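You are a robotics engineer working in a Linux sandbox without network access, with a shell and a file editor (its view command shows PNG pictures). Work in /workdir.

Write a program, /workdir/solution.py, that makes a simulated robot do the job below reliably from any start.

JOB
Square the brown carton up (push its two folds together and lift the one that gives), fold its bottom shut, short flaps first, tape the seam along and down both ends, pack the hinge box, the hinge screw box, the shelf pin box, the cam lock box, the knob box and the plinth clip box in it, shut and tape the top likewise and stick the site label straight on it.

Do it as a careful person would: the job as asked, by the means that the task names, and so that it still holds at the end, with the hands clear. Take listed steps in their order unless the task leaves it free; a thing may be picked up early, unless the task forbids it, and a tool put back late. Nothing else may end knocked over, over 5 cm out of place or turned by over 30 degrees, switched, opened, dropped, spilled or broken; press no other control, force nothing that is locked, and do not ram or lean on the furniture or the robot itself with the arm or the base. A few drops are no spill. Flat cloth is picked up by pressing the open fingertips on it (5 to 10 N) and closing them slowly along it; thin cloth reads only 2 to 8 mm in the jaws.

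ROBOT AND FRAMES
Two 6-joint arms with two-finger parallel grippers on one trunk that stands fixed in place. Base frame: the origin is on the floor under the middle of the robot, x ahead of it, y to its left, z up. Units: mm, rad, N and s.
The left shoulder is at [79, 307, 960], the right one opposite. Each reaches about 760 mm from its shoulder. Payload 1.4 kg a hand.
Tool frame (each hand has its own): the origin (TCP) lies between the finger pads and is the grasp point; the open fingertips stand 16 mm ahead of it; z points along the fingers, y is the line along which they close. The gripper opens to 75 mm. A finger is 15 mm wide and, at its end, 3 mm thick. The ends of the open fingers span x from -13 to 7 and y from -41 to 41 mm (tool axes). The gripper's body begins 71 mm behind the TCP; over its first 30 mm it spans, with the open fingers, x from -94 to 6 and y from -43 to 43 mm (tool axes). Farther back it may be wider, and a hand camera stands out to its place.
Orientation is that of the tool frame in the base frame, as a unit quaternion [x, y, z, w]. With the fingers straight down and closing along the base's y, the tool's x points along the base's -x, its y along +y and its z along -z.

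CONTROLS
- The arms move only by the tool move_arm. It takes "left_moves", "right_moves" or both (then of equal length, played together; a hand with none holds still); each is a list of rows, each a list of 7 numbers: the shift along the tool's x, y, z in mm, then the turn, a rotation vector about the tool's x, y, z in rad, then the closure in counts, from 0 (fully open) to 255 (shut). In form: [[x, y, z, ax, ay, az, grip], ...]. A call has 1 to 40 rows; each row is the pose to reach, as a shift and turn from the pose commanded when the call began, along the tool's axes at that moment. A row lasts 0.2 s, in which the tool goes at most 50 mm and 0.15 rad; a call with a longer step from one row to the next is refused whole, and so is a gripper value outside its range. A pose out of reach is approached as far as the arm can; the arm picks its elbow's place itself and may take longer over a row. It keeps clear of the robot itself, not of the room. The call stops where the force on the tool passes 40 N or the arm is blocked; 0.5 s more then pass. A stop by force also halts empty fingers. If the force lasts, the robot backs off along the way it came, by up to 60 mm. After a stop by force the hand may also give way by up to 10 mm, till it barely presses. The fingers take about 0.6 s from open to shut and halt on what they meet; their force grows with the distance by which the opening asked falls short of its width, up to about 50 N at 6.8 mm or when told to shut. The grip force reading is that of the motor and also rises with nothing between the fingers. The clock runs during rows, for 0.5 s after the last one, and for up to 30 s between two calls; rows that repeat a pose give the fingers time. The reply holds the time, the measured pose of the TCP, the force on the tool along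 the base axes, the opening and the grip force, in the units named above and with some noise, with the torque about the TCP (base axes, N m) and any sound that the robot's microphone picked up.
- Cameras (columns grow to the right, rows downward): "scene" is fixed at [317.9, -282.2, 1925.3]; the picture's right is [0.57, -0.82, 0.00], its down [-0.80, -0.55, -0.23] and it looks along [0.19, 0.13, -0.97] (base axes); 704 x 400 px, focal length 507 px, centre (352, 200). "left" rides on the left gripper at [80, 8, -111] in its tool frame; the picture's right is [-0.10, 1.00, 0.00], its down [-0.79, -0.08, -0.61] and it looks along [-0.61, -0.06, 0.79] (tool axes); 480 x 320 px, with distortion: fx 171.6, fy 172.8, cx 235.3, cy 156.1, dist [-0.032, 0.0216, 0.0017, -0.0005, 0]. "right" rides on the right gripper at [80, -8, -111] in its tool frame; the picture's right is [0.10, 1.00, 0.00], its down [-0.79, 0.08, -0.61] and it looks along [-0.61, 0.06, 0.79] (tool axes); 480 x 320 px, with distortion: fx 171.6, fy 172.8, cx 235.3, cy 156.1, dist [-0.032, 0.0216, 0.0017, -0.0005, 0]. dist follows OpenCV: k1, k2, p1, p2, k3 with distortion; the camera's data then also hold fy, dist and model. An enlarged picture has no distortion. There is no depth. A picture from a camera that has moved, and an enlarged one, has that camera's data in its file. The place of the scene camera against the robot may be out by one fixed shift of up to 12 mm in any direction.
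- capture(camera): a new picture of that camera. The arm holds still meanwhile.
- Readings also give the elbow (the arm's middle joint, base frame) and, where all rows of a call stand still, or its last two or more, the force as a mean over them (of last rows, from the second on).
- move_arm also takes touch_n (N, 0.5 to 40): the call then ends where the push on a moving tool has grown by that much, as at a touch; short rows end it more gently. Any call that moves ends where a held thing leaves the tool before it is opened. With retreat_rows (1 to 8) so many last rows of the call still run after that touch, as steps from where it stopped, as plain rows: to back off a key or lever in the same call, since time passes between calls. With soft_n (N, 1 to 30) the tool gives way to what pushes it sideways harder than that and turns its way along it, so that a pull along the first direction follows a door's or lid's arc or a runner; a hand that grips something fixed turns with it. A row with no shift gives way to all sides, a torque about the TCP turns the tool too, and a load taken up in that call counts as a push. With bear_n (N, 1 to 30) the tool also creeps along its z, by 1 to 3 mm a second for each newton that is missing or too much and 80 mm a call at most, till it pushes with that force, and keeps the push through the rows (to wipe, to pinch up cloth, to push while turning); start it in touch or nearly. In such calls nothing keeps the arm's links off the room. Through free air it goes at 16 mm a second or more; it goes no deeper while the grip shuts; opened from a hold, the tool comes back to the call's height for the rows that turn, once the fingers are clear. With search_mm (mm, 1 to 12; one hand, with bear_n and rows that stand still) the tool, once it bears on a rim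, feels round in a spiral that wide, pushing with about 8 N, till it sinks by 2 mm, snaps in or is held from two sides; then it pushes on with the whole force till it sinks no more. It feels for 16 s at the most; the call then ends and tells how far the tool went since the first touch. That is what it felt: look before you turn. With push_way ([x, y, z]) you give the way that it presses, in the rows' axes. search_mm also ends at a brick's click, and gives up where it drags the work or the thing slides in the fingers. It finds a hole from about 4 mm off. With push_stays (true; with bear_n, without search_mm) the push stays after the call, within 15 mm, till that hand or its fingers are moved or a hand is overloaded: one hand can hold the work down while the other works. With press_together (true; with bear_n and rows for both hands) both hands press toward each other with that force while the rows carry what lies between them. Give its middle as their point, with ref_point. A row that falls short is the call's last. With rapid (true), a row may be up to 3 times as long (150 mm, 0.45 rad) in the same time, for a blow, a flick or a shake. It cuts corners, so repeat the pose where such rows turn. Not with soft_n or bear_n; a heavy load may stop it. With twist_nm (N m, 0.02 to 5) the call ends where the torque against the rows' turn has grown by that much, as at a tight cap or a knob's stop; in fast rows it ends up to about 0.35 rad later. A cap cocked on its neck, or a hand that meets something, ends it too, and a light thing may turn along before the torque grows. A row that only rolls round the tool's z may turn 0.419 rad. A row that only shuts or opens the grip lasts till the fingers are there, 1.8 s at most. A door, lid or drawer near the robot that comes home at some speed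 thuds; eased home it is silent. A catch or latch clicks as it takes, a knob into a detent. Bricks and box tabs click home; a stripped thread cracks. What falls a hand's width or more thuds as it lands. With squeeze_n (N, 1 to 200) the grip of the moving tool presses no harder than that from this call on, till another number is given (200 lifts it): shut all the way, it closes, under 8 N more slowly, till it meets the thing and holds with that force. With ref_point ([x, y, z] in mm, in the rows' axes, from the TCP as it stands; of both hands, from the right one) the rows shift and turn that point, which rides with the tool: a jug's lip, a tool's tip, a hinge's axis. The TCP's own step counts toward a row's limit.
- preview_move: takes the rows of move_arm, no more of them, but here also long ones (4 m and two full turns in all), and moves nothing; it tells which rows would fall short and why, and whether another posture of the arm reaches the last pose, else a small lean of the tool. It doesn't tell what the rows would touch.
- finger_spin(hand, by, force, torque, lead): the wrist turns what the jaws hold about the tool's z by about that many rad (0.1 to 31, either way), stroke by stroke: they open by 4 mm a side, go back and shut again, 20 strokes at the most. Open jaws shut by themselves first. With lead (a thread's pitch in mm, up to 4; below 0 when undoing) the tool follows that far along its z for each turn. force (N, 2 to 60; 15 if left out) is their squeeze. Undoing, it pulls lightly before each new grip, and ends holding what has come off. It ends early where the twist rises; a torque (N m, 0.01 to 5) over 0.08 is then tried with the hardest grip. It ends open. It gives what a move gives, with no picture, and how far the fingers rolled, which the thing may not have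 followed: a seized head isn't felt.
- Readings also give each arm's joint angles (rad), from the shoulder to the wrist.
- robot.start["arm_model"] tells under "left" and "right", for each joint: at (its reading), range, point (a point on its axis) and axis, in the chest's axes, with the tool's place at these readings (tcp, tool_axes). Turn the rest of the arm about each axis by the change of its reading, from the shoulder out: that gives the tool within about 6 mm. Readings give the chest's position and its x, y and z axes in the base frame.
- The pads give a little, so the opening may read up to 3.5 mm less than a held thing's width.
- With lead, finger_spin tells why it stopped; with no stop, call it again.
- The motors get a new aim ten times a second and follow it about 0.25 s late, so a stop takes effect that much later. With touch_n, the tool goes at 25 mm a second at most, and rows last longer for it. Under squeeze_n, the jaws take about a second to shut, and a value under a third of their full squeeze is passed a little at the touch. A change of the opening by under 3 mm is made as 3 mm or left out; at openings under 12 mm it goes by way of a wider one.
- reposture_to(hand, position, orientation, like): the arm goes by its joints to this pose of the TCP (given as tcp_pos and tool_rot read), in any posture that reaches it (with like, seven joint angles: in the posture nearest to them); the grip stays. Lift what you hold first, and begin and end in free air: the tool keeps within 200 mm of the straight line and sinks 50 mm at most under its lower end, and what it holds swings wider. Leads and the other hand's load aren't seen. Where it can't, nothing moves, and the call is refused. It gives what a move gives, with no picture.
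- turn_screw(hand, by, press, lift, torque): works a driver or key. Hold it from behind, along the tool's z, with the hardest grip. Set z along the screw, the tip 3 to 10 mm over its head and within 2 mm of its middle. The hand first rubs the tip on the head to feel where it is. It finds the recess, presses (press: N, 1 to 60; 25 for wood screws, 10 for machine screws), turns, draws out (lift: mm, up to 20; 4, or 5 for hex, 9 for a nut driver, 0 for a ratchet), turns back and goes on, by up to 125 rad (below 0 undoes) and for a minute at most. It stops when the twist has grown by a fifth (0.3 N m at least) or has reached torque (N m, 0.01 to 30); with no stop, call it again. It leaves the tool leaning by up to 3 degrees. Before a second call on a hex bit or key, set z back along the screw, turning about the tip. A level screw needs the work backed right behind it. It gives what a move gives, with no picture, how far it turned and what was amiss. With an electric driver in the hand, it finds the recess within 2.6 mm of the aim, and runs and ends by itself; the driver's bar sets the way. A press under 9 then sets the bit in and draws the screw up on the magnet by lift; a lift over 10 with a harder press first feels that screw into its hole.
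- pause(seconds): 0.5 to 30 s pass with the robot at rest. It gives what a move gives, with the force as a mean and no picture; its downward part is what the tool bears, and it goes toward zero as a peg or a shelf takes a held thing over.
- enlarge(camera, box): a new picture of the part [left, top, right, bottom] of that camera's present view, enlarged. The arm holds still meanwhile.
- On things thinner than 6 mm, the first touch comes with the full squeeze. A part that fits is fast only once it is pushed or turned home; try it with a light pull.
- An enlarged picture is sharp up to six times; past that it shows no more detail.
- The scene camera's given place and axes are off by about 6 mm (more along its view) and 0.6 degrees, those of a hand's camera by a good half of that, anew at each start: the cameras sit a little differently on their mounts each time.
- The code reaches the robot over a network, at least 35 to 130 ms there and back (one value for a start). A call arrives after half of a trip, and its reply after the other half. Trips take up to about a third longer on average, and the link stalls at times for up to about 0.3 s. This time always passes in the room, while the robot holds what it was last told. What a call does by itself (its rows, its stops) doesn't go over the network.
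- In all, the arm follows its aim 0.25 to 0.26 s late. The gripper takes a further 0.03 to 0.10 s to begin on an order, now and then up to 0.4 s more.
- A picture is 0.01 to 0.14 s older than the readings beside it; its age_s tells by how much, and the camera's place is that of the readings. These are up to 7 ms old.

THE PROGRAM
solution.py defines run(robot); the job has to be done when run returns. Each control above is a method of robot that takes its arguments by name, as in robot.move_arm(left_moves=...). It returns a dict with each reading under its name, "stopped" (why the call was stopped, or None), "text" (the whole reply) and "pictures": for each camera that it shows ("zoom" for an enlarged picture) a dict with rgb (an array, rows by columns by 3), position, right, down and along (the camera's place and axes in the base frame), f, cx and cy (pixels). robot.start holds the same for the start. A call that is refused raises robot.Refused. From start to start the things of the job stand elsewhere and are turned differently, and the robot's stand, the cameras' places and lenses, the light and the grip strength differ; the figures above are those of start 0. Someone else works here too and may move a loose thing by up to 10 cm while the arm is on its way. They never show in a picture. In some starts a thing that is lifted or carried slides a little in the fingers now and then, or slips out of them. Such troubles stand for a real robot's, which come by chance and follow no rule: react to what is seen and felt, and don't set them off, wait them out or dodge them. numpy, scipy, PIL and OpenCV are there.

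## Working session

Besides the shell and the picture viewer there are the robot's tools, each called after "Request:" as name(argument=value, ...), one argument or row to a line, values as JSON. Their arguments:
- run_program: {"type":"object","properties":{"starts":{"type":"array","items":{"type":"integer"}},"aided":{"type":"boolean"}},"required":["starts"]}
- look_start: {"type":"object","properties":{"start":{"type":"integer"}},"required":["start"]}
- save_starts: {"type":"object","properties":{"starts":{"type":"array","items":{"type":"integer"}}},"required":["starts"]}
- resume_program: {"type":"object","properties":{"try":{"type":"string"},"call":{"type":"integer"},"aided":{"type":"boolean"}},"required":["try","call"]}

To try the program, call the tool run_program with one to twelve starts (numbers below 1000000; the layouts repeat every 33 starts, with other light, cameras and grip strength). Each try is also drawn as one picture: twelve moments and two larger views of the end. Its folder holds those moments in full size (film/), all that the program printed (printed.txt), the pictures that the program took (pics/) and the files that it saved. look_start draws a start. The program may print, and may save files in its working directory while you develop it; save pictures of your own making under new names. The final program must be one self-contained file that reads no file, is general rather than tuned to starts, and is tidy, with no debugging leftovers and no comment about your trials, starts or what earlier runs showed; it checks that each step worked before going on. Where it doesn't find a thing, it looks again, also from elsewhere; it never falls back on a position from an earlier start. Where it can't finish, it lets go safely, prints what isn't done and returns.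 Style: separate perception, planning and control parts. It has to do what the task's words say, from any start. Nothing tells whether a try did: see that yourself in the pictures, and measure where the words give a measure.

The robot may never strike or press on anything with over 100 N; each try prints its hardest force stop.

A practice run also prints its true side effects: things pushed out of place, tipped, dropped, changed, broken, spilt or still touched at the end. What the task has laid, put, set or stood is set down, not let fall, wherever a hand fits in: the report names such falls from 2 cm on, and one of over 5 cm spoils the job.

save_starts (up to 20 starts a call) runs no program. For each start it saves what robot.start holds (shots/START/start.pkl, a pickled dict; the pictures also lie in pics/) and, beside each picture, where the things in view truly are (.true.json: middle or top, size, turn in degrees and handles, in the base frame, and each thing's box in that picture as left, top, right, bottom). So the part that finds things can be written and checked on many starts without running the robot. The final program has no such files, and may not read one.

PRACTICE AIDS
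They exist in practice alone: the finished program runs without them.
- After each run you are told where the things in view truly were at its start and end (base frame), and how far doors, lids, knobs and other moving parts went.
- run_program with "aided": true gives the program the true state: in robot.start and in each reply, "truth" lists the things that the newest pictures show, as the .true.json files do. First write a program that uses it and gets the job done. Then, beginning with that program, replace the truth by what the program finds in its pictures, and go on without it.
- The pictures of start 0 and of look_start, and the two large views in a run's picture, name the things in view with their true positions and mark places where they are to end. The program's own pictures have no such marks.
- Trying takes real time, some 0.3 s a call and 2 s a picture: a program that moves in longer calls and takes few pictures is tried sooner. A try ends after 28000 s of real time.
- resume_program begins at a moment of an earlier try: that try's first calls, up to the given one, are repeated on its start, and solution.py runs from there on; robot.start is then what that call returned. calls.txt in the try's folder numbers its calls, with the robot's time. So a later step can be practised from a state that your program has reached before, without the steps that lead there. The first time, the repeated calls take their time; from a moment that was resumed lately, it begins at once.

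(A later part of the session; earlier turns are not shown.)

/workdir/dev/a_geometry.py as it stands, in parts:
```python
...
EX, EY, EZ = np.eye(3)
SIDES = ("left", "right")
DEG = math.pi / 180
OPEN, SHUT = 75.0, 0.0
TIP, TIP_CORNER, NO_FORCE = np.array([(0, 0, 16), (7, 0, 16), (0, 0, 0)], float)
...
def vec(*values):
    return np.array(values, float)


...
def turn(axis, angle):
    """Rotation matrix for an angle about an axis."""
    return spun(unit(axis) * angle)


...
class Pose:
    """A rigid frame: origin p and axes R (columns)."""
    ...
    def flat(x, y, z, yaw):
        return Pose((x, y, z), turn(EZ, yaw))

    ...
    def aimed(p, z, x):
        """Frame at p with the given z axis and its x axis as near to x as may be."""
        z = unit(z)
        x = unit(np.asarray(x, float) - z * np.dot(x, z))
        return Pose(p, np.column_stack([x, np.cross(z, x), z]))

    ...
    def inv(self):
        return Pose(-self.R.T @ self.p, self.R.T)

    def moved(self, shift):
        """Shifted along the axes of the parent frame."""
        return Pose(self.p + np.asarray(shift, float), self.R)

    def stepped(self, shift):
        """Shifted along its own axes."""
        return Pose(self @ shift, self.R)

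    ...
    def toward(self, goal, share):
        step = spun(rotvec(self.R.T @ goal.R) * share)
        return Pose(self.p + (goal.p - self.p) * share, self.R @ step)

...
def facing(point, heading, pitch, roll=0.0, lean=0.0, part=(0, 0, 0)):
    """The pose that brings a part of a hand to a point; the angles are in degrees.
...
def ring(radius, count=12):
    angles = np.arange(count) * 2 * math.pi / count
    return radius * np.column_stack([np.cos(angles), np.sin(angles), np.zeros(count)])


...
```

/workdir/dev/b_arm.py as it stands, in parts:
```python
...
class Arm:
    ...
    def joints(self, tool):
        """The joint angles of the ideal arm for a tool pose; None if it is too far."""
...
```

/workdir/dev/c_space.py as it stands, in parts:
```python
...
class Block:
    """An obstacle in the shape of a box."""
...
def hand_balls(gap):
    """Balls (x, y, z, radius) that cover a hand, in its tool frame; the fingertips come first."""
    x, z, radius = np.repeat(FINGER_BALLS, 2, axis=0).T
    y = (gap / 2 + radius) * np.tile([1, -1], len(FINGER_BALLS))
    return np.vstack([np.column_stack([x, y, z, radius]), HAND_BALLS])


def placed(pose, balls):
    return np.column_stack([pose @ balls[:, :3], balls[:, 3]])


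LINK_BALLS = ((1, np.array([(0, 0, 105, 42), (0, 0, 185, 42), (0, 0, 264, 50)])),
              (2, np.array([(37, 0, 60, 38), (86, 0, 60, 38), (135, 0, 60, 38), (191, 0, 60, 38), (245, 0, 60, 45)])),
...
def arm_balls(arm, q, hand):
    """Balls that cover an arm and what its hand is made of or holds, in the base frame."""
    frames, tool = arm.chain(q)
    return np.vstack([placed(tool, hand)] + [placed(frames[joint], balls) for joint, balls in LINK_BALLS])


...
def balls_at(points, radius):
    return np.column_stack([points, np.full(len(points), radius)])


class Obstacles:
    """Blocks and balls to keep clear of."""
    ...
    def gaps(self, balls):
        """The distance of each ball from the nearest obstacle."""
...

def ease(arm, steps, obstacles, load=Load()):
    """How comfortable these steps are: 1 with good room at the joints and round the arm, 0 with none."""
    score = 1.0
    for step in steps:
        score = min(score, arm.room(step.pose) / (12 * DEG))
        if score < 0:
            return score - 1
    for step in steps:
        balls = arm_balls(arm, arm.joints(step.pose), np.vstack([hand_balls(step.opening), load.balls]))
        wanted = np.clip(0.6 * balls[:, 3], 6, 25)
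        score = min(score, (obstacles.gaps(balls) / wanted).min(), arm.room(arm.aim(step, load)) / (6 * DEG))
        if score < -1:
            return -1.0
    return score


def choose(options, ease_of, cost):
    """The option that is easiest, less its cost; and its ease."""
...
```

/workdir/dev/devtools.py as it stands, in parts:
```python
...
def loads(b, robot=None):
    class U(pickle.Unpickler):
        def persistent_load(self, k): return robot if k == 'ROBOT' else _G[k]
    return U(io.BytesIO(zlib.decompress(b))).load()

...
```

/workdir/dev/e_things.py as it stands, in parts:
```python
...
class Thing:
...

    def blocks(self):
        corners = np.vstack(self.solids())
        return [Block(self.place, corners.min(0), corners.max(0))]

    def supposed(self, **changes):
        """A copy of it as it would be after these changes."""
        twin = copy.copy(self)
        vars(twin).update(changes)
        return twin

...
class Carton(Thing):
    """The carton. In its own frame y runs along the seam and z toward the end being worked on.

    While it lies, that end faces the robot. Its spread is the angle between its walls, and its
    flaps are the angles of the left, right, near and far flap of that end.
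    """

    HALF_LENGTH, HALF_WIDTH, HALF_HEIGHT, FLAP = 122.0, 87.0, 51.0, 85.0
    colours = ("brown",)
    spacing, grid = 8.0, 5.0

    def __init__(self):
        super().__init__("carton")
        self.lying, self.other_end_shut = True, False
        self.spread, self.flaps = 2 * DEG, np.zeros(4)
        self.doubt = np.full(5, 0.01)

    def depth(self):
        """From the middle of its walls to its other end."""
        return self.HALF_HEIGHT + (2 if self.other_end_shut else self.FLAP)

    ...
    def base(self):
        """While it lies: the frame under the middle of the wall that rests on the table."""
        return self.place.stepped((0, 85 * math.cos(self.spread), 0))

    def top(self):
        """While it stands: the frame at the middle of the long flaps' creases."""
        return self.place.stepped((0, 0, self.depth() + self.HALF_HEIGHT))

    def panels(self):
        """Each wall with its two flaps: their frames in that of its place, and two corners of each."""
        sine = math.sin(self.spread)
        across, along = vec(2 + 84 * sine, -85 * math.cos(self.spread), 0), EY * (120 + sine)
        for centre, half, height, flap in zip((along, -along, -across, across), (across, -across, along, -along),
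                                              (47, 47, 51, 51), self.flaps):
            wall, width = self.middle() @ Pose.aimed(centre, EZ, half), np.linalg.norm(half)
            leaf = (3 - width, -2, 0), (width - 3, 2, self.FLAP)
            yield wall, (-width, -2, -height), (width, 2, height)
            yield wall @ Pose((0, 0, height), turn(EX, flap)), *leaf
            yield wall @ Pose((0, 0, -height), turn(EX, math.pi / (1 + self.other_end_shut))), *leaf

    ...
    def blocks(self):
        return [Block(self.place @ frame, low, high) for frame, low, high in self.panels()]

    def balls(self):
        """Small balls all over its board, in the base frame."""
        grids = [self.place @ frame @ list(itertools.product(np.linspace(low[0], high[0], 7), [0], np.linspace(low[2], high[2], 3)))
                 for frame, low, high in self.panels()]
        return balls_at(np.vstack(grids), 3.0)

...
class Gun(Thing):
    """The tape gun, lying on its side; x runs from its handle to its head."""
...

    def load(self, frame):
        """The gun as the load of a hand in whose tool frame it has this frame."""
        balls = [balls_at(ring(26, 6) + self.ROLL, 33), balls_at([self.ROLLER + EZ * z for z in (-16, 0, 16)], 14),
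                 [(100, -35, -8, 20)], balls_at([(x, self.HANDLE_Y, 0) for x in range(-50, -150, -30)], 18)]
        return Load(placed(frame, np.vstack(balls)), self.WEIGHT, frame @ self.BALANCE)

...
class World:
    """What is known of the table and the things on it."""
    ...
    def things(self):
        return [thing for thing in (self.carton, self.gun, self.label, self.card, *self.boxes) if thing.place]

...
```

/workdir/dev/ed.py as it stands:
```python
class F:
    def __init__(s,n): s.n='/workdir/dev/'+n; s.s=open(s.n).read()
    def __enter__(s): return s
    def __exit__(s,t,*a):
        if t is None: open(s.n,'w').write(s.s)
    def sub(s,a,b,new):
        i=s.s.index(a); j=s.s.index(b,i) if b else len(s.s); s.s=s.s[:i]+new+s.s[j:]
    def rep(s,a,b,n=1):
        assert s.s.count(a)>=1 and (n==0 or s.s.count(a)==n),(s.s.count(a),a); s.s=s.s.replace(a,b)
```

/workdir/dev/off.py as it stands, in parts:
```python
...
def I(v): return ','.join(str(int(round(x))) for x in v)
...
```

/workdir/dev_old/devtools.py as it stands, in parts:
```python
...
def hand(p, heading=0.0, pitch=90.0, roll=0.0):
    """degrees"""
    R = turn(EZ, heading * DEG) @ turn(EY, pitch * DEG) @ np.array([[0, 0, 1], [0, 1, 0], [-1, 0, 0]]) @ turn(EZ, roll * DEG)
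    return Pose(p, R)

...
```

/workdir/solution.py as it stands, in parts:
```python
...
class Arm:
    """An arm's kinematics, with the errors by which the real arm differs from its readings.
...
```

```bash
cd /workdir
cd dev; cat > g_moves.py <<'E'


# ======================================================================================
# Planning: the manoeuvres (their angles are in degrees)
# ======================================================================================

def sin(degrees):
    return math.sin(degrees * DEG)


def cos(degrees):
    return math.cos(degrees * DEG)


def tilted(point, axis, degrees):
    return Pose(point, turn(axis, degrees * DEG))


class Manoeuvre:
    """The steps of one hand in a frame. Its choices, each listed best first, are made to suit the room."""

    side, choices = "right", {}

    def __init__(self, frame, **given):
        self.frame, self.ease = frame, 0.0
        vars(self).update(given)

    def varied(self, **changes):
        return type(self)(**{**vars(self), **changes})

    def step(self, pose, opening, force=NO_FORCE, part=TIP):
        return Step(self.frame @ pose, opening, self.frame.R @ force, part)

    def load(self):
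        return Load()

    def outline(self):
        """Enough of its steps to judge the room that it needs; the first is where it begins."""
        raise NotImplementedError

    def suited(self, arms, obstacles):
        """The same manoeuvre with its open choices made and its ease rated."""
        free = {name: values for name, values in self.choices.items() if name not in vars(self)}

        def variant(ranks):
            return self.varied(**{name: free[name][rank] for name, rank in zip(free, ranks)})

        def ease_of(ranks):
            trial = variant(ranks)
            return ease(arms[trial.side], trial.outline(), obstacles, trial.load())

        options = itertools.product(*(range(len(values)) for values in free.values()))
        best, found = choose(options, ease_of, lambda ranks: 0.06 * sum(ranks))
        return variant(best).varied(ease=found)


class Slide(Manoeuvre):
    """A fingertip on the flat carton that takes it to a goal, together with one of the other hand."""

    choices = dict(pitch=(80, 70, 60), lean=(10, 20), along=(0, -40))

    def at(self, share, up, down=0.0):
        sign = 1 if self.side == "left" else -1
        frame = self.frame.toward(self.goal, share)
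        pose = facing((self.along, 160 * sign, 10 + up), 0, self.pitch, 0, -self.lean * sign, TIP_CORNER)
        return Step(frame @ pose, SHUT, -EZ * down, TIP_CORNER)

    def outline(self):
        return [self.at(0, 50), self.at(0, 0), self.at(0.5, 0), self.at(1, 0), self.at(1, 50)]


class Anchor(Manoeuvre):
    """The shut left hand on the table beside the left fold; later it shifts the carton and leans clear of it."""

    side, choices = "left", dict(pitch=(85, 75, 65, 55), lean=(22, 32, 42))

    def at(self, out, up, push=0.0, down=0.0, shifted=0.0, clear=0.0):
        point = (self.along, 125 + out - self.shift * shifted, up)
        pose = facing(point, 0, self.pitch, 0, -self.lean - (45 - self.lean) * clear, TIP_CORNER)
        return self.step(pose, SHUT, vec(0, -push, -down), TIP_CORNER)

    def outline(self):
        return [self.at(6, 50), self.at(6, 8), self.at(0, 8, shifted=1, clear=1), self.at(50, 70, shifted=1, clear=1)]


class Fork(Manoeuvre):
    """The open right hand on the right fold: one pad pushes it, and the other finger keeps the top wall down."""

    choices = dict(pitch=(88, 80, 72, 64))
    LEAN, BENDING = 14.0, 450.0
    PAD_END = vec(0, -OPEN / 2, 16)

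    def at(self, y, z, push=0.0, lift=0.0):
        pose = facing((self.along, y, z), 0, self.pitch, 0, self.LEAN, self.PAD_END)
        return self.step(pose, OPEN, vec(0, push, lift), self.PAD_END)

    def on(self, spread, effort=1.0, shifted=0.0, off=0.0, down=0.0):
        """On the fold when the walls stand at this angle, pushing it toward the other fold."""
        y, z = -120 - 170 * cos(spread), 4 + 170 * sin(spread)
        diagonal, drop = vec(120 - y, 4 - z), OPEN * sin(self.LEAN)
        push, lift = diagonal * effort * self.BENDING / (170 * 240 * sin(spread))
        y += drop * min(sin(self.LEAN), cos(spread) / sin(spread)) - 3 - self.shift * shifted
        return self.at(y - off / 2, z + 2 - drop + off, push, lift - down)

    def outline(self):
        return [self.at(-303, 60), self.at(-303, 10), self.on(45), self.on(75), self.on(75, shifted=1),
                self.on(145, shifted=1), self.on(85, 0, 1, 50)]


class StandUp(Manoeuvre):
    """Hooks the lying carton's upper flap, pinches it, carries the carton to a goal and tips it onto its far end.

    The frame and the goal lie on the edge that it tips over.
    """

    choices = dict(hook=(30, 35, 40, 45), hang=(80, 75, 70, 65), roll=(90, -90))

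    def at(self, share, tilt, pitch, opening, slack=0.0, up=0.0, back=0.0):
        edge = self.frame.toward(self.goal, share).moved(EZ * up)
        flap_end = edge @ tilted((0, 0, 0), EY, tilt) @ tilted((-self.length, 0, 174), EY, pitch - tilt)
        return Step(flap_end @ facing((22 - back, 0, slack), 0, 0, self.roll), opening)

    def entry(self):
        return [self.at(0, 0, self.hook, 70, slack, back=back) for slack, back in ((-8, 28), (22, 0))]

    def hooking(self):
        return [self.at(0, self.hook * share, self.hook, opening, slack)
                for share, opening, slack in ((0.33, 56, 24), (0.66, 42, 18), (1, 26, 10))]

    def pinch(self):
        return self.at(0, self.hook, self.hook, SHUT)

    def carrying(self):
        tilts = {share: self.hook + (self.hang - self.hook) * share for share in (0.1, 0.25, 0.5, 0.75, 1)}
        return [self.at(share, tilt, tilt, SHUT, up=16) for share, tilt in tilts.items()]

    def tipping(self):
        return [self.at(1, tilt, self.hang, opening) for tilt, opening in ((self.hang, SHUT), (self.hang, 24), (87, 24))]

    def leaving(self):
        return self.at(1, 87, self.hang, 40, back=60)

    def outline(self):
        return [*self.entry(), self.pinch(), *self.carrying()[2::2], self.tipping()[-1], self.leaving()]
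E
cat > h_planner.py <<'E'


# ======================================================================================
# Planning: where to do what
# ======================================================================================

class Planner:
    """Suits the manoeuvres to the world and picks the places for them."""

    GOOD, FAIR = 0.5, 0.1
    BEST_WORK_PLACE = Pose.flat(420, -240, 0, 27 * DEG)

    def __init__(self, arms, world):
        self.arms, self.world = arms, world

    def suit(self, manoeuvre, *touched, balls=None):
        return manoeuvre.suited(self.arms, Obstacles(self.world.blocks(*touched), balls))

    def room_round(self, balls, *touched):
        """The least distance of some balls from what stands on the table."""
        return Obstacles(self.world.blocks(*touched)[1:]).gaps(balls).min()

    def squaring(self, carton, *gone):
        """The anchor and the fork that open the carton where it lies, and the ease of it all."""
        @functools.cache
        def after_shift(shift):
            swept = np.vstack([carton.opened(spread * DEG, shift).balls() for spread in (75, 145)])
            room = self.room_round(swept, carton, *gone) / 12
            return room if room < 0 else min(room, self.standing_up(carton.opened(88 * DEG, shift)).ease)

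        @functools.cache
        def suited(kind, shift, along):
            return self.suit(kind(carton.base(), shift=shift, along=along), carton, *gone)

        def ease_of(option):
            found = after_shift(option[0])
            for kind in (Anchor, Fork):
                found = found - 1 if found < 0 else min(found, suited(kind, *option).ease)
            return found

        options = itertools.product((0, 25, 50, 75, 100), (0, -20, 20, -36, 36))
        best, found = choose(options, ease_of, lambda option: option[0] / 500 + abs(option[1]) / 300)
        return suited(Anchor, *best), suited(Fork, *best), found

    def standing_up(self, carton):
        edge = carton.place.stepped((carton.depth(), -85 * math.cos(carton.spread), 0))
        length = carton.depth() + Carton.HALF_HEIGHT + Carton.FLAP
        goal = self.work_place().stepped((-Carton.HALF_WIDTH, 0, 0))
        return self.suit(StandUp(edge, goal=goal, length=length), carton)

    def work_place(self):
        return self.BEST_WORK_PLACE.moved((max(0, self.world.edge + 120 - 420), 0, self.world.height))
E
python3 - <<'E'
from ed import F
with F('e_things.py') as f:
    f.rep('''    def top(self):
''','''    def opened(self, spread, shift):
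        """While it lies: how it would be with another spread, and shifted to the right."""
        return self.supposed(spread=spread, place=self.base().stepped((0, -shift - 85 * math.cos(spread), 0)))

    def top(self):
''')
E
cat > p1.py <<'E'
from off import *
W=loads(open('layouts.pkl','rb').read()); arms={s:Arm(s) for s in SIDES}; W[9].edge=200
def d(m): return type(m).__name__+'('+' '.join(f'{getattr(m,k)}' for k in m.choices)+f') {m.ease:.2f}'
if __name__=='__main__':
  for s,w in W.items():
    t=time.time(); P=Planner(arms,w); a,f,e=P.squaring(w.carton); u=P.standing_up(w.carton.opened(88*DEG,a.shift))
    print(s,f'{e:.2f} shift {a.shift} along {a.along}',d(a),d(f),d(u),f'{time.time()-t:.1f}s', '' if e>.5 else 'nogun %.2f'%P.squaring(w.carton,w.gun)[2])
E
timeout 500 python3 p1.py; python3 --version
```

```text
0 -1.02 shift 50 along 0 Anchor(55 22) -0.02 Fork(64) 0.12 StandUp(30 65 -90) 0.91 1.6s nogun -1.02
1 0.46 shift 50 along -20 Anchor(75 22) 0.46 Fork(72) 1.00 StandUp(45 70 -90) 0.70 2.2s nogun 0.46
2 -1.05 shift 25 along 0 Anchor(85 22) -0.05 Fork(64) -1.00 StandUp(30 65 90) 0.80 1.6s nogun 0.01
3 0.05 shift 25 along 0 Anchor(75 32) 0.05 Fork(64) 0.12 StandUp(35 70 -90) 0.84 1.7s nogun 0.05
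4 0.12 shift 0 along -36 Anchor(85 42) 0.12 Fork(64) 0.45 StandUp(35 70 -90) 1.00 2.5s nogun 0.27
5 -1.07 shift 100 along 0 Anchor(55 22) -0.07 Fork(64) 0.43 StandUp(40 70 90) 0.84 0.6s nogun -1.07
6 0.06 shift 50 along -36 Anchor(85 22) 0.06 Fork(64) 0.81 StandUp(35 70 -90) 0.97 1.4s nogun 0.03
7 0.40 shift 25 along 0 Anchor(75 22) 0.42 Fork(64) 0.86 StandUp(30 70 -90) 1.00 1.8s nogun 0.40
8 0.28 shift 25 along 36 Anchor(75 22) 0.34 Fork(64) 0.61 StandUp(40 70 90) 0.83 1.7s nogun 0.28
9 -1.04 shift 50 along 0 Anchor(65 22) -0.04 Fork(80) -1.00 StandUp(45 75 -90) 0.16 1.3s nogun -1.04
10 -0.24 shift 50 along -20 Anchor(75 22) 0.03 Fork(72) -0.24 StandUp(40 70 90) 0.90 0.9s nogun 0.03
11 0.29 shift 25 along 0 Anchor(85 22) 0.29 Fork(72) 0.41 StandUp(35 70 -90) 1.00 2.2s nogun 0.29
12 -1.01 shift 75 along 0 Anchor(85 22) -0.01 Fork(88) -5.77 StandUp(30 65 90) 0.81 1.3s nogun -1.01
13 -2.46 shift 50 along 0 Anchor(75 22) 0.00 Fork(64) 0.60 StandUp(45 75 -90) -0.46 0.9s nogun -2.46
14 0.16 shift 75 along -20 Anchor(65 32) 0.16 Fork(64) 0.40 StandUp(30 65 -90) 0.94 0.8s nogun 0.16
15 0.33 shift 50 along -36 Anchor(75 22) 0.33 Fork(64) 0.87 StandUp(30 70 -90) 1.00 1.0s nogun 0.33
16 -1.08 shift 25 along 0 Anchor(65 22) -0.08 Fork(88) -5.77 StandUp(30 70 90) 0.97 0.8s nogun -1.08
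17 -1.07 shift 75 along -36 Anchor(55 22) -0.07 Fork(64) 0.53 StandUp(45 75 -90) 0.47 1.4s nogun -1.07
18 -3.00 shift 0 along 0 Anchor(65 22) 0.35 Fork(72) 1.00 StandUp(30 75 -90) -1.00 1.0s nogun -3.00
19 -1.00 shift 25 along 0 Anchor(85 22) 0.03 Fork(64) -1.00 StandUp(35 70 90) 0.97 1.2s nogun 0.10
Python 3.13.15
```

```bash
cd /workdir/dev; cat >> devtools.py <<'E'

def why(P, m, *touched, balls=None):
    arm = P.arms[m.side]; w = P.world; worst = (9, '')
    groups = {'table': w.blocks()[:1], 'stand': list(w.STAND), **{t.name[:6]: t.blocks() for t in w.things() if t.name not in [x.name for x in touched]}}
    for k, s in enumerate(m.outline()):
        r = arm.room(s.pose); q = arm.joints(s.pose)
        worst = min(worst, (r / 12 / DEG, f'step{k} joints {None if q is None else I(q / DEG)}'))
        if q is None: continue
        worst = min(worst, (arm.room(arm.aim(s, m.load())) / 6 / DEG, f'step{k} aim'))
        B = arm_balls(arm, q, np.vstack([hand_balls(s.opening), m.load().balls])); want = wanted_gaps(B)
        for n, b in groups.items():
            g = Obstacles(b).gaps(B); i = np.argmin(g / want); worst = min(worst, (g[i] / want[i], f'step{k} ball{i} {n} {g[i]:.0f}mm'))
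        if balls is not None:
            g = Obstacles(w.STAND[:1], balls).gaps(B); i = np.argmin(g / want); worst = min(worst, (g[i] / want[i] + 1e-6, f'step{k} ball{i} balls {g[i]:.0f}mm'))
    return worst[1]
def dm(m): return type(m).__name__ + '(' + ' '.join(f'{getattr(m, k)}' for k in m.choices) + f') {m.ease:.2f}'
E
python3 - <<'E'
from ed import F
with F('c_space.py') as f:
    f.rep('''        wanted = np.clip(0.6 * balls[:, 3], 6, 25)
        score = min(score, (obstacles.gaps(balls) / wanted).min(), arm.room(arm.aim(step, load)) / (6 * DEG))
''','''        room = (obstacles.gaps(balls) / wanted_gaps(balls)).min()
        score = min(score, room, arm.room(arm.aim(step, load)) / (6 * DEG))
''')
    f.rep('def ease(arm','''def wanted_gaps(balls):
    return np.clip(0.6 * balls[:, 3], 6, 25)


def ease(arm''')
E
cat > p1.py <<'E'
from off import *
W=loads(open('layouts.pkl','rb').read()); arms={s:Arm(s) for s in SIDES}; W[9].edge=200
if __name__=='__main__':
  for s,w in W.items():
    P=Planner(arms,w); a,f,e=P.squaring(w.carton); u=P.standing_up(w.carton.opened(88*DEG,a.shift))
    print(s,f'{e:.2f} sh{a.shift} al{a.along}',*[dm(m)+' '+why(P,m,w.carton)+' |' for m in (a,f,u) if m.ease<.5])
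E
timeout 500 python3 p1.py
```

```text
0 -1.02 sh50 al0 Anchor(55 22) -0.02 step0 ball30 stand -1mm | Fork(64) 0.12 step0 ball30 stand 3mm |
1 0.46 sh50 al-20 Anchor(75 22) 0.46 step2 ball30 stand 12mm |
2 -1.05 sh25 al0 Anchor(85 22) -0.05 step0 ball30 stand -1mm | Fork(64) -1.00 step1 ball7 tape g -11mm |
3 0.05 sh25 al0 Anchor(75 32) 0.05 step0 ball30 stand 1mm | Fork(64) 0.12 step0 ball30 stand 3mm |
4 0.12 sh0 al-36 Anchor(85 42) 0.12 step1 ball30 stand 3mm | Fork(64) 0.45 step1 ball30 stand 11mm |
5 -1.07 sh100 al0 Anchor(55 22) -0.07 step2 ball30 stand -2mm | Fork(64) 0.43 step1 ball30 stand 11mm |
6 0.06 sh50 al-36 Anchor(85 22) 0.06 step0 ball30 stand 1mm |
7 0.40 sh25 al0 Anchor(75 22) 0.42 step2 ball30 stand 10mm |
8 0.28 sh25 al36 Anchor(75 22) 0.34 step2 ball30 stand 8mm |
9 -1.04 sh50 al0 Anchor(65 22) -0.04 step2 ball30 stand -1mm | Fork(80) -1.00 step1 ball11 tape g -14mm | StandUp(45 75 -90) 0.16 step0 ball30 stand 4mm |
10 -0.24 sh50 al-20 Anchor(75 22) 0.03 step3 ball30 stand 1mm | Fork(72) -0.24 step1 ball11 tape g -1mm |
11 0.29 sh25 al0 Anchor(85 22) 0.29 step2 ball22 plinth 3mm | Fork(72) 0.41 step1 ball13 tape g 3mm |
12 -1.01 sh75 al0 Anchor(85 22) -0.01 step2 ball30 stand -0mm | Fork(88) -5.77 step0 joints None |
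13 -2.46 sh50 al0 Anchor(75 22) 0.00 step2 ball30 stand 0mm | StandUp(45 75 -90) -0.46 step0 ball30 stand -12mm |
14 0.16 sh75 al-20 Anchor(65 32) 0.16 step3 ball30 stand 4mm | Fork(64) 0.40 step1 ball30 stand 10mm |
15 0.33 sh50 al-36 Anchor(75 22) 0.33 step2 ball30 stand 8mm |
16 -1.08 sh25 al0 Anchor(65 22) -0.08 step1 ball30 stand -2mm | Fork(88) -5.77 step0 joints None |
17 -1.07 sh75 al-36 Anchor(55 22) -0.07 step2 ball30 stand -2mm | StandUp(45 75 -90) 0.47 step0 ball30 stand 12mm |
18 -3.00 sh0 al0 Anchor(65 22) 0.35 step2 ball30 stand 9mm | StandUp(30 75 -90) -1.00 step0 ball8 stand -14mm |
19 -1.00 sh25 al0 Anchor(85 22) 0.03 step1 ball30 stand 1mm | Fork(64) -1.00 step1 ball9 tape g -24mm |
```

```bash
cd /workdir/dev; python3 - <<'E'
from ed import F
with F('c_space.py') as f:
    f.rep('[(0, 0, 105, 42), (0, 0, 185, 42), (0, 0, 264, 50)]','[(0, 0, 180, 44), (0, 0, 264, 50)]')
E
timeout 500 python3 p1.py
```

```text
0 0.95 sh75 al-36
1 0.70 sh50 al0
2 0.86 sh50 al-36
3 0.95 sh50 al0
4 0.66 sh25 al-36
5 0.70 sh100 al-20
6 0.91 sh75 al-20
7 0.86 sh50 al0
8 0.66 sh50 al36
9 -1.03 sh50 al0 Anchor(65 22) -0.03 step1 ball8 plinth -0mm | Fork(80) -1.00 step1 ball11 tape g -14mm |
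10 0.95 sh75 al-36
11 0.91 sh50 al-36
12 -2.30 sh25 al0 Fork(88) -5.77 step0 joints None |
13 0.22 sh50 al0 Anchor(75 22) 0.35 step2 ball22 plinth 4mm | StandUp(45 75 -90) 0.22 step0 ball37 stand 5mm |
14 0.97 sh100 al0
15 0.95 sh75 al-36
16 -1.01 sh25 al20 Anchor(55 22) -0.01 step2 ball22 knob b -0mm | Fork(88) -5.77 step0 joints None |
17 0.11 sh75 al-36 Anchor(55 22) 0.11 step1 ball16 site l 1mm |
18 -3.00 sh0 al0 StandUp(30 75 -90) -1.00 step0 ball8 stand -14mm |
19 -1.00 sh25 al0 Fork(64) -1.00 step1 ball9 tape g -24mm |
```

```bash
cd /workdir/dev; cat >> g_moves.py <<'E'


class RightFlap(Manoeuvre):
    """The right hand steadies the carton by its right flap, then folds that flap and keeps it down.

    The frame lies on the flap's crease.
    """

    choices = dict(pitch=(75, 68, 82), slant=(0, 7))
    REACH = 54.0

    def on(self, angle, lean, opening, reach=REACH, off=2.0, sink=0.0, force=NO_FORCE):
        point = (-5, reach * sin(angle) - off * cos(angle), reach * cos(angle) + off * sin(angle) - sink)
        pose = facing(point, 0, self.pitch, 0, -lean, (0, -max(opening, 4) / 2, 16))
        return self.step(pose, opening, force, pose.inv() @ (-5, 0, 0))

    def entry(self):
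        return [self.on(0, 0, 50, reach, 25) for reach in (110, self.REACH)]

    def steadying(self, push=0.0, down=10.0):
        return self.on(0, 0, SHUT, force=vec(0, push, -down))

    def bending(self):
        return [self.on(angle, angle, SHUT, force=-EZ * down) for angle, down in ((10, 8), (25, 8), (40, 6), (52, 3))]

    def pushing(self):
        return ([self.on(54, 52, opening, sink=6) for opening in (12, 25, 40, 50)]
                + [self.on(angle, lean, 50, sink=8) for angle, lean in ((65, 30), (80, 10), (92, 0))])

    def holding(self, share=1.0, up=0.0):
        point = (-5 - 17 * share, self.REACH, up)
        upright = tilted(point, EY, (self.pitch - 90) * (1 - share) - self.slant * share)
        opening = max(0.0, 50 - 100 * share)
        pose = upright @ facing((0, 0, 0), -90 * share, 90, part=(0, -opening / 2, 16))
        return self.step(pose, opening, -EZ * 3.0 * (up == 0))

    def outline(self):
        return [*self.entry(), self.bending()[-1], self.pushing()[-1], self.holding(), self.holding(up=100)]


class LeftFlap(Manoeuvre):
    """The left fingertips bend the left flap so far in that it stays down; the frame lies on its crease."""

    side, choices = "left", dict(heading=(-85, -90, -78))
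    # inward, up, pitch, inward force, downward force
    FOLDING = ((-4, 65, 25, 0, 0), (12, 63, 25, 3.5, 1), (35, 57, 25, 4, 2), (55, 42, 30, 3, 3), (66, 20, 42, 1.5, 4),
               (62, 0, 58, 0, 4), (52, -28, 60, -2, 4), (38, -42, 62, -3, 4), (24, -50, 64, -4, 3), (14, -52, 66, -5, 2))
    LEAVING = ((35, -40, 62), (60, 0, 58), (50, 50, 50), (-30, 65, 30))

    def at(self, inward, up, pitch=25.0, push=0.0, down=0.0):
        return self.step(facing((0, -inward, up), self.heading, pitch), SHUT, vec(0, -push, -down))

    def outline(self):
        return [self.at(-30, 65), *(self.at(*row) for row in self.FOLDING[3::2]), self.at(-6, -15), self.at(-30, -15)]


class LongFlap(Manoeuvre):
    """The left hand pinches the end of a long flap and creases it; the frame lies on the crease."""

    side, choices = "left", dict(pitch=(12, 20, 4, 28))

    def at(self, angle, opening=SHUT, down=0.0, out=0.0):
        pose = tilted((0, 0, 0), EY, angle * self.inward) @ facing((0, 97 + out, 68), -90, self.pitch)
        return self.step(pose, opening, -EZ * down, NO_FORCE)

    def outline(self):
        return [self.at(0, 40, out=60), self.at(0, down=10), self.at(80, down=10), self.at(38, 30, out=60)]


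class Press(Manoeuvre):
    """The open left hand presses both long flaps shut, and later holds the carton by its far edge."""

    side, choices = "left", dict(heading=(-105, -95, -115), pitch=(15, 25))
    # across, along, up, heading, pitch, opening, force
    SHUTTING = ((12, 55, 95, -65, 3, 75, 0), (12, 55, 70, -65, 3, 75, 0), (12, 55, 55, -65, 3, 75, 6),
                (12, 55, 35, -65, 3, 75, 10), (5, 60, 20, -72, 6, 60, 11), (0, 70, 0, -75, 15, 45, 13),
                (0, 70, 0, -75, 15, 45, 19))
    LIFTING = ((0, 70, 0, -75, 15, 45, 5), (0, 70, 25, -75, 15, 45, 0), (60, 90, 50, -85, 15, 75, 0))

    def flat(self, across, along, up, heading, pitch, opening, force):
        pose = facing((across, along, up + 2), heading, pitch, part=TIP_CORNER)
        return self.step(pose, opening, -EZ * force, vec(7, 0, -10) if pitch < 8 else TIP_CORNER)

    def astride(self, up, force=0.0):
        corner = vec(7, -OPEN / 2, 16)
        pose = facing((64 + min(up, 11), 75, up + 2), self.heading, self.pitch, -60, part=corner)
        return self.step(pose, OPEN, -EZ * force, corner)

    def outline(self):
        return [self.flat(*row) for row in self.SHUTTING[::3]] + [self.astride(60), self.astride(0, 18)]


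class Stroke(Manoeuvre):
    """The gun's roller goes up the right wall, along the seam and down the left wall."""

    WALL, TOP, DOWN = 132.0, 12.0, 55.0

    def load(self):
        return Gun.load(self.held)

    def at(self, y, z, slope, along=0.0, up=0.0):
        """The roller at a point with a force; the handle rises at this slope ahead of it."""
        gun = Pose.aimed((0, y, z), -EX, (0, -cos(slope), -sin(slope))).stepped(-Gun.ROLLER)
        return self.step(gun @ self.held.inv(), SHUT, vec(0, along, up), self.held @ Gun.ROLLER)

    def outline(self):
        return [self.at(*row) for row in ((-170, -self.DOWN, 82), (-self.WALL, -self.DOWN, 82, 5), (-self.WALL, 22, 80),
                                          (0, self.TOP, 70), (60, self.TOP, 55), (145, 22, 42),
                                          (self.WALL, -self.DOWN, 40, -5), (self.WALL, -self.DOWN, 58, -5))]


class LayDown(Manoeuvre):
    """A fingertip on an end wall: with one of the other hand it lifts the carton, lets it swing and lays it down.

    The frame and the goal lie on the far edge of the carton's foot.
    """

    choices = dict(heading=(10, 20, 0, 30, 40), last_heading=(10, 20, 0, 30), pitch=(40, 30, 50), roll=(90, -90))
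    PIVOT = vec(-152, 0, 157)

    def at(self, share, tilt, height=None, off=0.0, push=0.0, lift=0.0):
        sign, frame = 1 if self.side == "left" else -1, self.frame.toward(self.goal, share)
        x, _, z = turn(EY, tilt * DEG) @ self.PIVOT
        heading = -sign * (90 - self.heading - (self.last_heading - self.heading) * share)
        axes = facing((0, 0, 0), heading, self.pitch, self.roll).R
        corner = vec(7 * np.sign(-sign * axes[1, 0] + 1e-6), -OPEN / 2 * np.sign(axes[2, 1]), 16)
        pose = Pose((x, (124 + off) * sign, height or z), axes).stepped(-corner)
        return Step(frame @ pose, OPEN, frame.R @ (0, -sign * push, lift), corner)

    def lifting(self, push):
        return [self.at(*row, push=push, lift=0.6) for row in ((0, 15), (0, 25, 225), (0.5, 38, 232), (1, 52, 235))]

    def lowering(self, push):
        return [self.at(1, tilt, push=push) for tilt in (56, 70, 80, 90)] + [self.at(1, 90, push=push, lift=-1)]

    def outline(self):
        return [self.at(0, 0, off=35), self.at(0, 0, push=6), *self.lifting(6)[1::2], self.at(1, 90, push=6),
                self.at(1, 90, off=40)]


class Carry(Manoeuvre):
    """Takes a thing from its place, which is the frame, and sets it down at a goal."""

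    rise = 70.0

    def grasp(self):
        """The tool's pose in the frame of the thing's place."""
        raise NotImplementedError

    def at(self, place, up, opening):
        return Step((place @ self.grasp()).moved(EZ * up), opening)

    def outline(self):
        return [self.at(place, up, self.opening) for place in (self.frame, self.goal) for up in (self.rise, 0)]


class GunCarry(Carry):
    """By the handle from behind, to lay the gun down elsewhere."""

    choices, opening = dict(pitch=(75, 65, 55)), 55.0

    def grasp(self):
        return facing((-62 + 0.4 * (75 - self.pitch), Gun.HANDLE_Y, Gun.MIDDLE_HEIGHT), 0, self.pitch)


class GunHold(Carry):
    """By the handle with the hand turned round, as taping needs it."""

    choices, opening = dict(pitch=(105, 112)), 55.0

    def grasp(self):
        return facing((-45, Gun.HANDLE_Y, Gun.MIDDLE_HEIGHT), 180, self.pitch)

    def held(self):
        return self.grasp().inv() @ Pose((0, 0, Gun.MIDDLE_HEIGHT))
E
python3 - <<'E'
from ed import F
with F('e_things.py') as f:
    f.rep('''    def panels(self):
        """Each wall with its two flaps: their frames in that of its place, and two corners of each."""
        sine = math.sin(self.spread)
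        across, along = vec(2 + 84 * sine, -85 * math.cos(self.spread), 0), EY * (120 + sine)
''','''    def crease(self, flap):
        """While it stands: the frame at the middle of a flap's crease, turned like its wall."""
        across, along = self.spans()
        x, y, _ = (along, -along, -across, across)[flap]
        short = flap in (self.LEFT, self.RIGHT)
        return self.top() @ Pose.flat(x, y, -4 * short, (self.spread - math.pi / 2) * short)

    def spans(self):
        """From its middle to the far wall and to the left wall."""
        sine = math.sin(self.spread)
        return vec(2 + 84 * sine, -85 * math.cos(self.spread), 0), EY * (120 + sine)

    def panels(self):
        """Each wall with its two flaps: their frames in that of its place, and two corners of each."""
        across, along = self.spans()
''')
    f.rep('''    colours = ("brown",)
''','''    LEFT, RIGHT, NEAR, FAR = range(4)
    colours = ("brown",)
''')
    f.sub('    def load(self, frame):','    def blocks(self):\n        return [Block(self.place, (-158','''    @classmethod
    def load(cls, frame):
        """The gun as the load of a hand in whose tool frame it has this frame."""
        balls = [balls_at(ring(26, 6) + cls.ROLL, 33), balls_at([cls.ROLLER + EZ * z for z in (-16, 0, 16)], 14),
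                 [(100, -35, -8, 20)], balls_at([(x, cls.HANDLE_Y, 0) for x in range(-50, -150, -30)], 18)]
        return Load(placed(frame, np.vstack(balls)), cls.WEIGHT, frame @ cls.BALANCE)

''')
E
cat > p2.py <<'E'
from off import *
arms={s:Arm(s) for s in SIDES}; w=World(); w.surveyed=True; w.card.place=Pose((1500,0,740)); P=Planner(arms,w); c=w.carton; c.lying=False; c.spread=90*DEG
held=GunHold(None,pitch=105).held()
def rate(x,y,yaw):
    c.place=Pose.flat(x,y,740,yaw*DEG); M=[]
    for c.other_end_shut in (False,True):
        K=c.top(); s=P.suit(Stroke(K,held=held),c); M+=[(s,None)]
        RB=None if s.ease<-1 else np.vstack([arm_balls(arms['right'],arms['right'].joints(p.pose),np.vstack([hand_balls(22),s.load().balls])) for p in s.outline()[3:]])
        class Ast(Press):
            def outline(self): return [self.astride(0,18)]
        M+=[(P.suit(Ast(K),c,balls=RB),RB)]
        M+=[(P.suit(m,c),None) for m in (RightFlap(c.crease(1)),LeftFlap(c.crease(0)),LongFlap(c.crease(2),inward=1),LongFlap(c.crease(3),inward=-1),Press(K))]
    M+=[(P.suit(LayDown(c.place.stepped((87,0,0)),goal=Pose.flat(max(x,430)-136,y,740,5*DEG),side=s),c),None) for s in SIDES]
    return M
if __name__=='__main__':
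  for yaw in map(int,sys.argv[1:]):
    for x in (390,430,470,500):
      for y in (-190,-230,-270,-310):
        M=rate(x,y,yaw); print(yaw,x,y,'%.2f'%min(m.ease for m,_ in M),*[f'{k//7}'+dm(m)+' '+why(P,m,c,balls=b).replace('joints','q')+' |' for k,(m,b) in sorted(enumerate(M),key=lambda e:e[1][0].ease)[:2] if m.ease<.6])
E
timeout 560 python3 p2.py 27 > /tmp/a.txt & timeout 560 python3 p2.py 18 > /tmp/b.txt; wait; cat /tmp/a.txt /tmp/b.txt
```

```text
27 390 -190 -1.09 1LongFlap(20) -1.09 step2 ball36 stand -35mm | 1LongFlap(20) -0.72 step0 ball29 stand -9mm |
27 390 -230 -1.11 2LayDown(40 10 40 90) -1.11 step5 aim | 1LongFlap(12) -0.91 step2 ball36 stand -23mm |
27 390 -270 -5.77 0LeftFlap(-85) -5.77 step2 q None | 2LayDown(40 10 50 90) -1.15 step5 q None |
27 390 -310 -5.77 0LeftFlap(-85) -5.77 step2 q None | 1LeftFlap(-85) -5.77 step2 q None |
27 430 -190 -1.18 2LayDown(30 10 50 90) -1.18 step2 q None | 0RightFlap(68 7) -1.04 step5 aim |
27 430 -230 -1.58 2LayDown(40 10 40 90) -1.58 step2 q None | 0LeftFlap(-85) -1.43 step2 aim |
27 430 -270 -5.77 0LeftFlap(-85) -5.77 step2 q None | 1LeftFlap(-85) -5.77 step2 q None |
27 430 -310 -5.77 0LeftFlap(-85) -5.77 step2 q None | 1LeftFlap(-85) -5.77 step2 q None |
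27 470 -190 -1.36 2LayDown(40 10 40 90) -1.36 step2 q None | 0RightFlap(68 0) -1.02 step5 q None |
27 470 -230 -5.77 0LeftFlap(-85) -5.77 step2 q None | 2LayDown(20 10 50 -90) -2.82 step4 aim |
27 470 -270 -5.77 0RightFlap(75 0) -5.77 step0 q None | 0LeftFlap(-85) -5.77 step2 q None |
27 470 -310 -5.77 0RightFlap(75 0) -5.77 step0 q None | 0LeftFlap(-85) -5.77 step2 q None |
27 500 -190 -5.77 0RightFlap(75 0) -5.77 step0 q None | 0LeftFlap(-85) -5.77 step2 q None |
27 500 -230 -5.77 0RightFlap(75 0) -5.77 step0 q None | 0LeftFlap(-85) -5.77 step2 q None |
27 500 -270 -5.77 0RightFlap(75 0) -5.77 step0 q None | 0LeftFlap(-85) -5.77 step2 q None |
27 500 -310 -5.77 0RightFlap(75 0) -5.77 step0 q None | 0LeftFlap(-85) -5.77 step2 q None |
18 390 -190 -0.84 1LongFlap(28) -0.84 step2 ball36 stand -21mm | 0Ast(-95 15) 0.06 step0 ball34 balls 1mm |
18 390 -230 0.02 1LongFlap(12) 0.02 step2 q -57,54,126,-88,-3,80 | 0RightFlap(75 7) 0.37 step5 q -9,11,79,83,3,63 |
18 390 -270 -5.77 0LeftFlap(-85) -5.77 step2 q None | 2LayDown(40 10 50 90) -1.04 step5 q None |
18 390 -310 -5.77 0LeftFlap(-85) -5.77 step2 q None | 1LeftFlap(-85) -5.77 step2 q None |
18 430 -190 -0.29 1Ast(-105 15) -0.29 step0 ball32 balls -7mm | 0Ast(-115 15) 0.17 step0 ball32 balls 4mm |
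18 430 -230 -5.77 0LeftFlap(-85) -5.77 step2 q None | 2LayDown(40 30 40 90) -0.40 step2 aim |
18 430 -270 -5.77 0LeftFlap(-85) -5.77 step2 q None | 1LeftFlap(-85) -5.77 step2 q None |
18 430 -310 -5.77 0LeftFlap(-85) -5.77 step2 q None | 1LeftFlap(-85) -5.77 step2 q None |
18 470 -190 -1.28 0RightFlap(68 7) -1.28 step5 aim | 0LeftFlap(-78) -1.16 step2 aim |
18 470 -230 -5.77 0LeftFlap(-85) -5.77 step2 q None | 1LeftFlap(-85) -5.77 step2 q None |
18 470 -270 -5.77 0LeftFlap(-85) -5.77 step2 q None | 1LeftFlap(-85) -5.77 step2 q None |
18 470 -310 -5.77 0LeftFlap(-85) -5.77 step2 q None | 1LeftFlap(-85) -5.77 step2 q None |
18 500 -190 -5.77 0RightFlap(75 0) -5.77 step0 q None | 0LeftFlap(-85) -5.77 step2 q None |
18 500 -230 -5.77 0RightFlap(75 0) -5.77 step0 q None | 0LeftFlap(-85) -5.77 step2 q None |
18 500 -270 -5.77 0RightFlap(75 0) -5.77 step0 q None | 0LeftFlap(-85) -5.77 step2 q None |
18 500 -310 -5.77 0RightFlap(75 0) -5.77 step0 q None | 0Press(-105 15) -5.77 step3 q None |
```

```bash
cd /workdir/dev; cat > p3.py <<'E'
from p2 import *
import multiprocessing
XS=(390,415,440,465,490); YS=(-130,-160,-190,-220,-250,-280)
def f(a): return [(type(m).__name__,m.ease) for m,_ in rate(*a)]
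if __name__=='__main__':
  for yaw in map(int,sys.argv[1:]):
    A=[(x,y,yaw) for x in XS for y in YS]
    with multiprocessing.Pool(2) as p: R=dict(zip(A,p.map(f,A)))
    print('y%2d'%yaw,*[n[:6].ljust(6) for n,_ in R[A[0]]])
    for x in XS[::-1]: print(x,*[''.join('-' if (e:=R[x,y,yaw][k][1])<0 else str(min(9,int(e*10))) for y in YS) for k in range(len(R[A[0]]))])
E
export OMP_NUM_THREADS=1; time timeout 560 python3 p3.py 15 22 29
```

```text
y15 Stroke Ast    RightF LeftFl LongFl LongFl Press  Stroke Ast    RightF LeftFl LongFl LongFl Press  LayDow LayDow
490 999999 -----3 ------ 92---- 999999 999999 99999- 999999 ------ 999999 997--- 999999 369999 999995 999999 999---
465 999999 ----11 ------ 99---- 999999 999999 999999 999999 ----0- 999999 9994-- 999999 047899 999999 999999 9994--
440 999999 ---026 11110- 999--- 999999 999999 999999 999999 ---146 999999 9999-- 999999 -15999 999999 999999 9998--
415 999999 ---258 333321 9999-- 999999 999999 999999 999999 ----59 999999 99999- 999999 --2379 799999 999999 9998--
390 999999 ---279 444433 99990- 999999 899999 999999 999999 1--049 999999 999990 999999 ----36 589999 999999 99993-
y22 Stroke Ast    RightF LeftFl LongFl LongFl Press  Stroke Ast    RightF LeftFl LongFl LongFl Press  LayDow LayDow
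490 999999 --3599 ------ 98---- 999999 999999 999999 999999 --4799 999999 999--- 999999 369999 999999 999999 5-----
465 999999 -15899 ------ 995--- 999999 999999 999999 999999 --0799 999999 9998-- 999999 048999 999999 999999 97----
440 999999 --4999 -0---- 999--- 999999 999999 999999 999999 012799 999999 9999-- 999999 -14699 999999 999999 99----
415 999999 --4999 222110 9999-- 999999 999999 999999 999999 556999 999999 99999- 999999 ---156 799999 999999 995---
390 999999 -27999 333322 99992- 999999 989999 999999 111111 899999 999999 999992 778889 ----03 588999 999999 999---
y29 Stroke Ast    RightF LeftFl LongFl LongFl Press  Stroke Ast    RightF LeftFl LongFl LongFl Press  LayDow LayDow
490 999999 289999 ------ 99---- 999999 999999 999999 999999 279999 999876 999--- 999999 479999 999999 999999 ------
465 999999 279999 ------ 997--- 999999 999999 999999 999999 699999 999999 9999-- 999999 157999 999999 999999 ------
440 999999 599999 ------ 999--- 999999 999999 999999 999999 999999 999999 99991- 999999 --1368 999999 999999 0-----
415 999999 599999 0000-- 9999-- 999999 999999 999999 888888 999999 999999 99999- 546689 ----23 799999 999999 8-----
390 999999 899999 222210 99993- 999999 999999 999999 ------ 999999 999999 999993 ------ ------ 455666 999999 92----
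real	0m22.758s
user	0m40.448s
sys	0m0.122s
```

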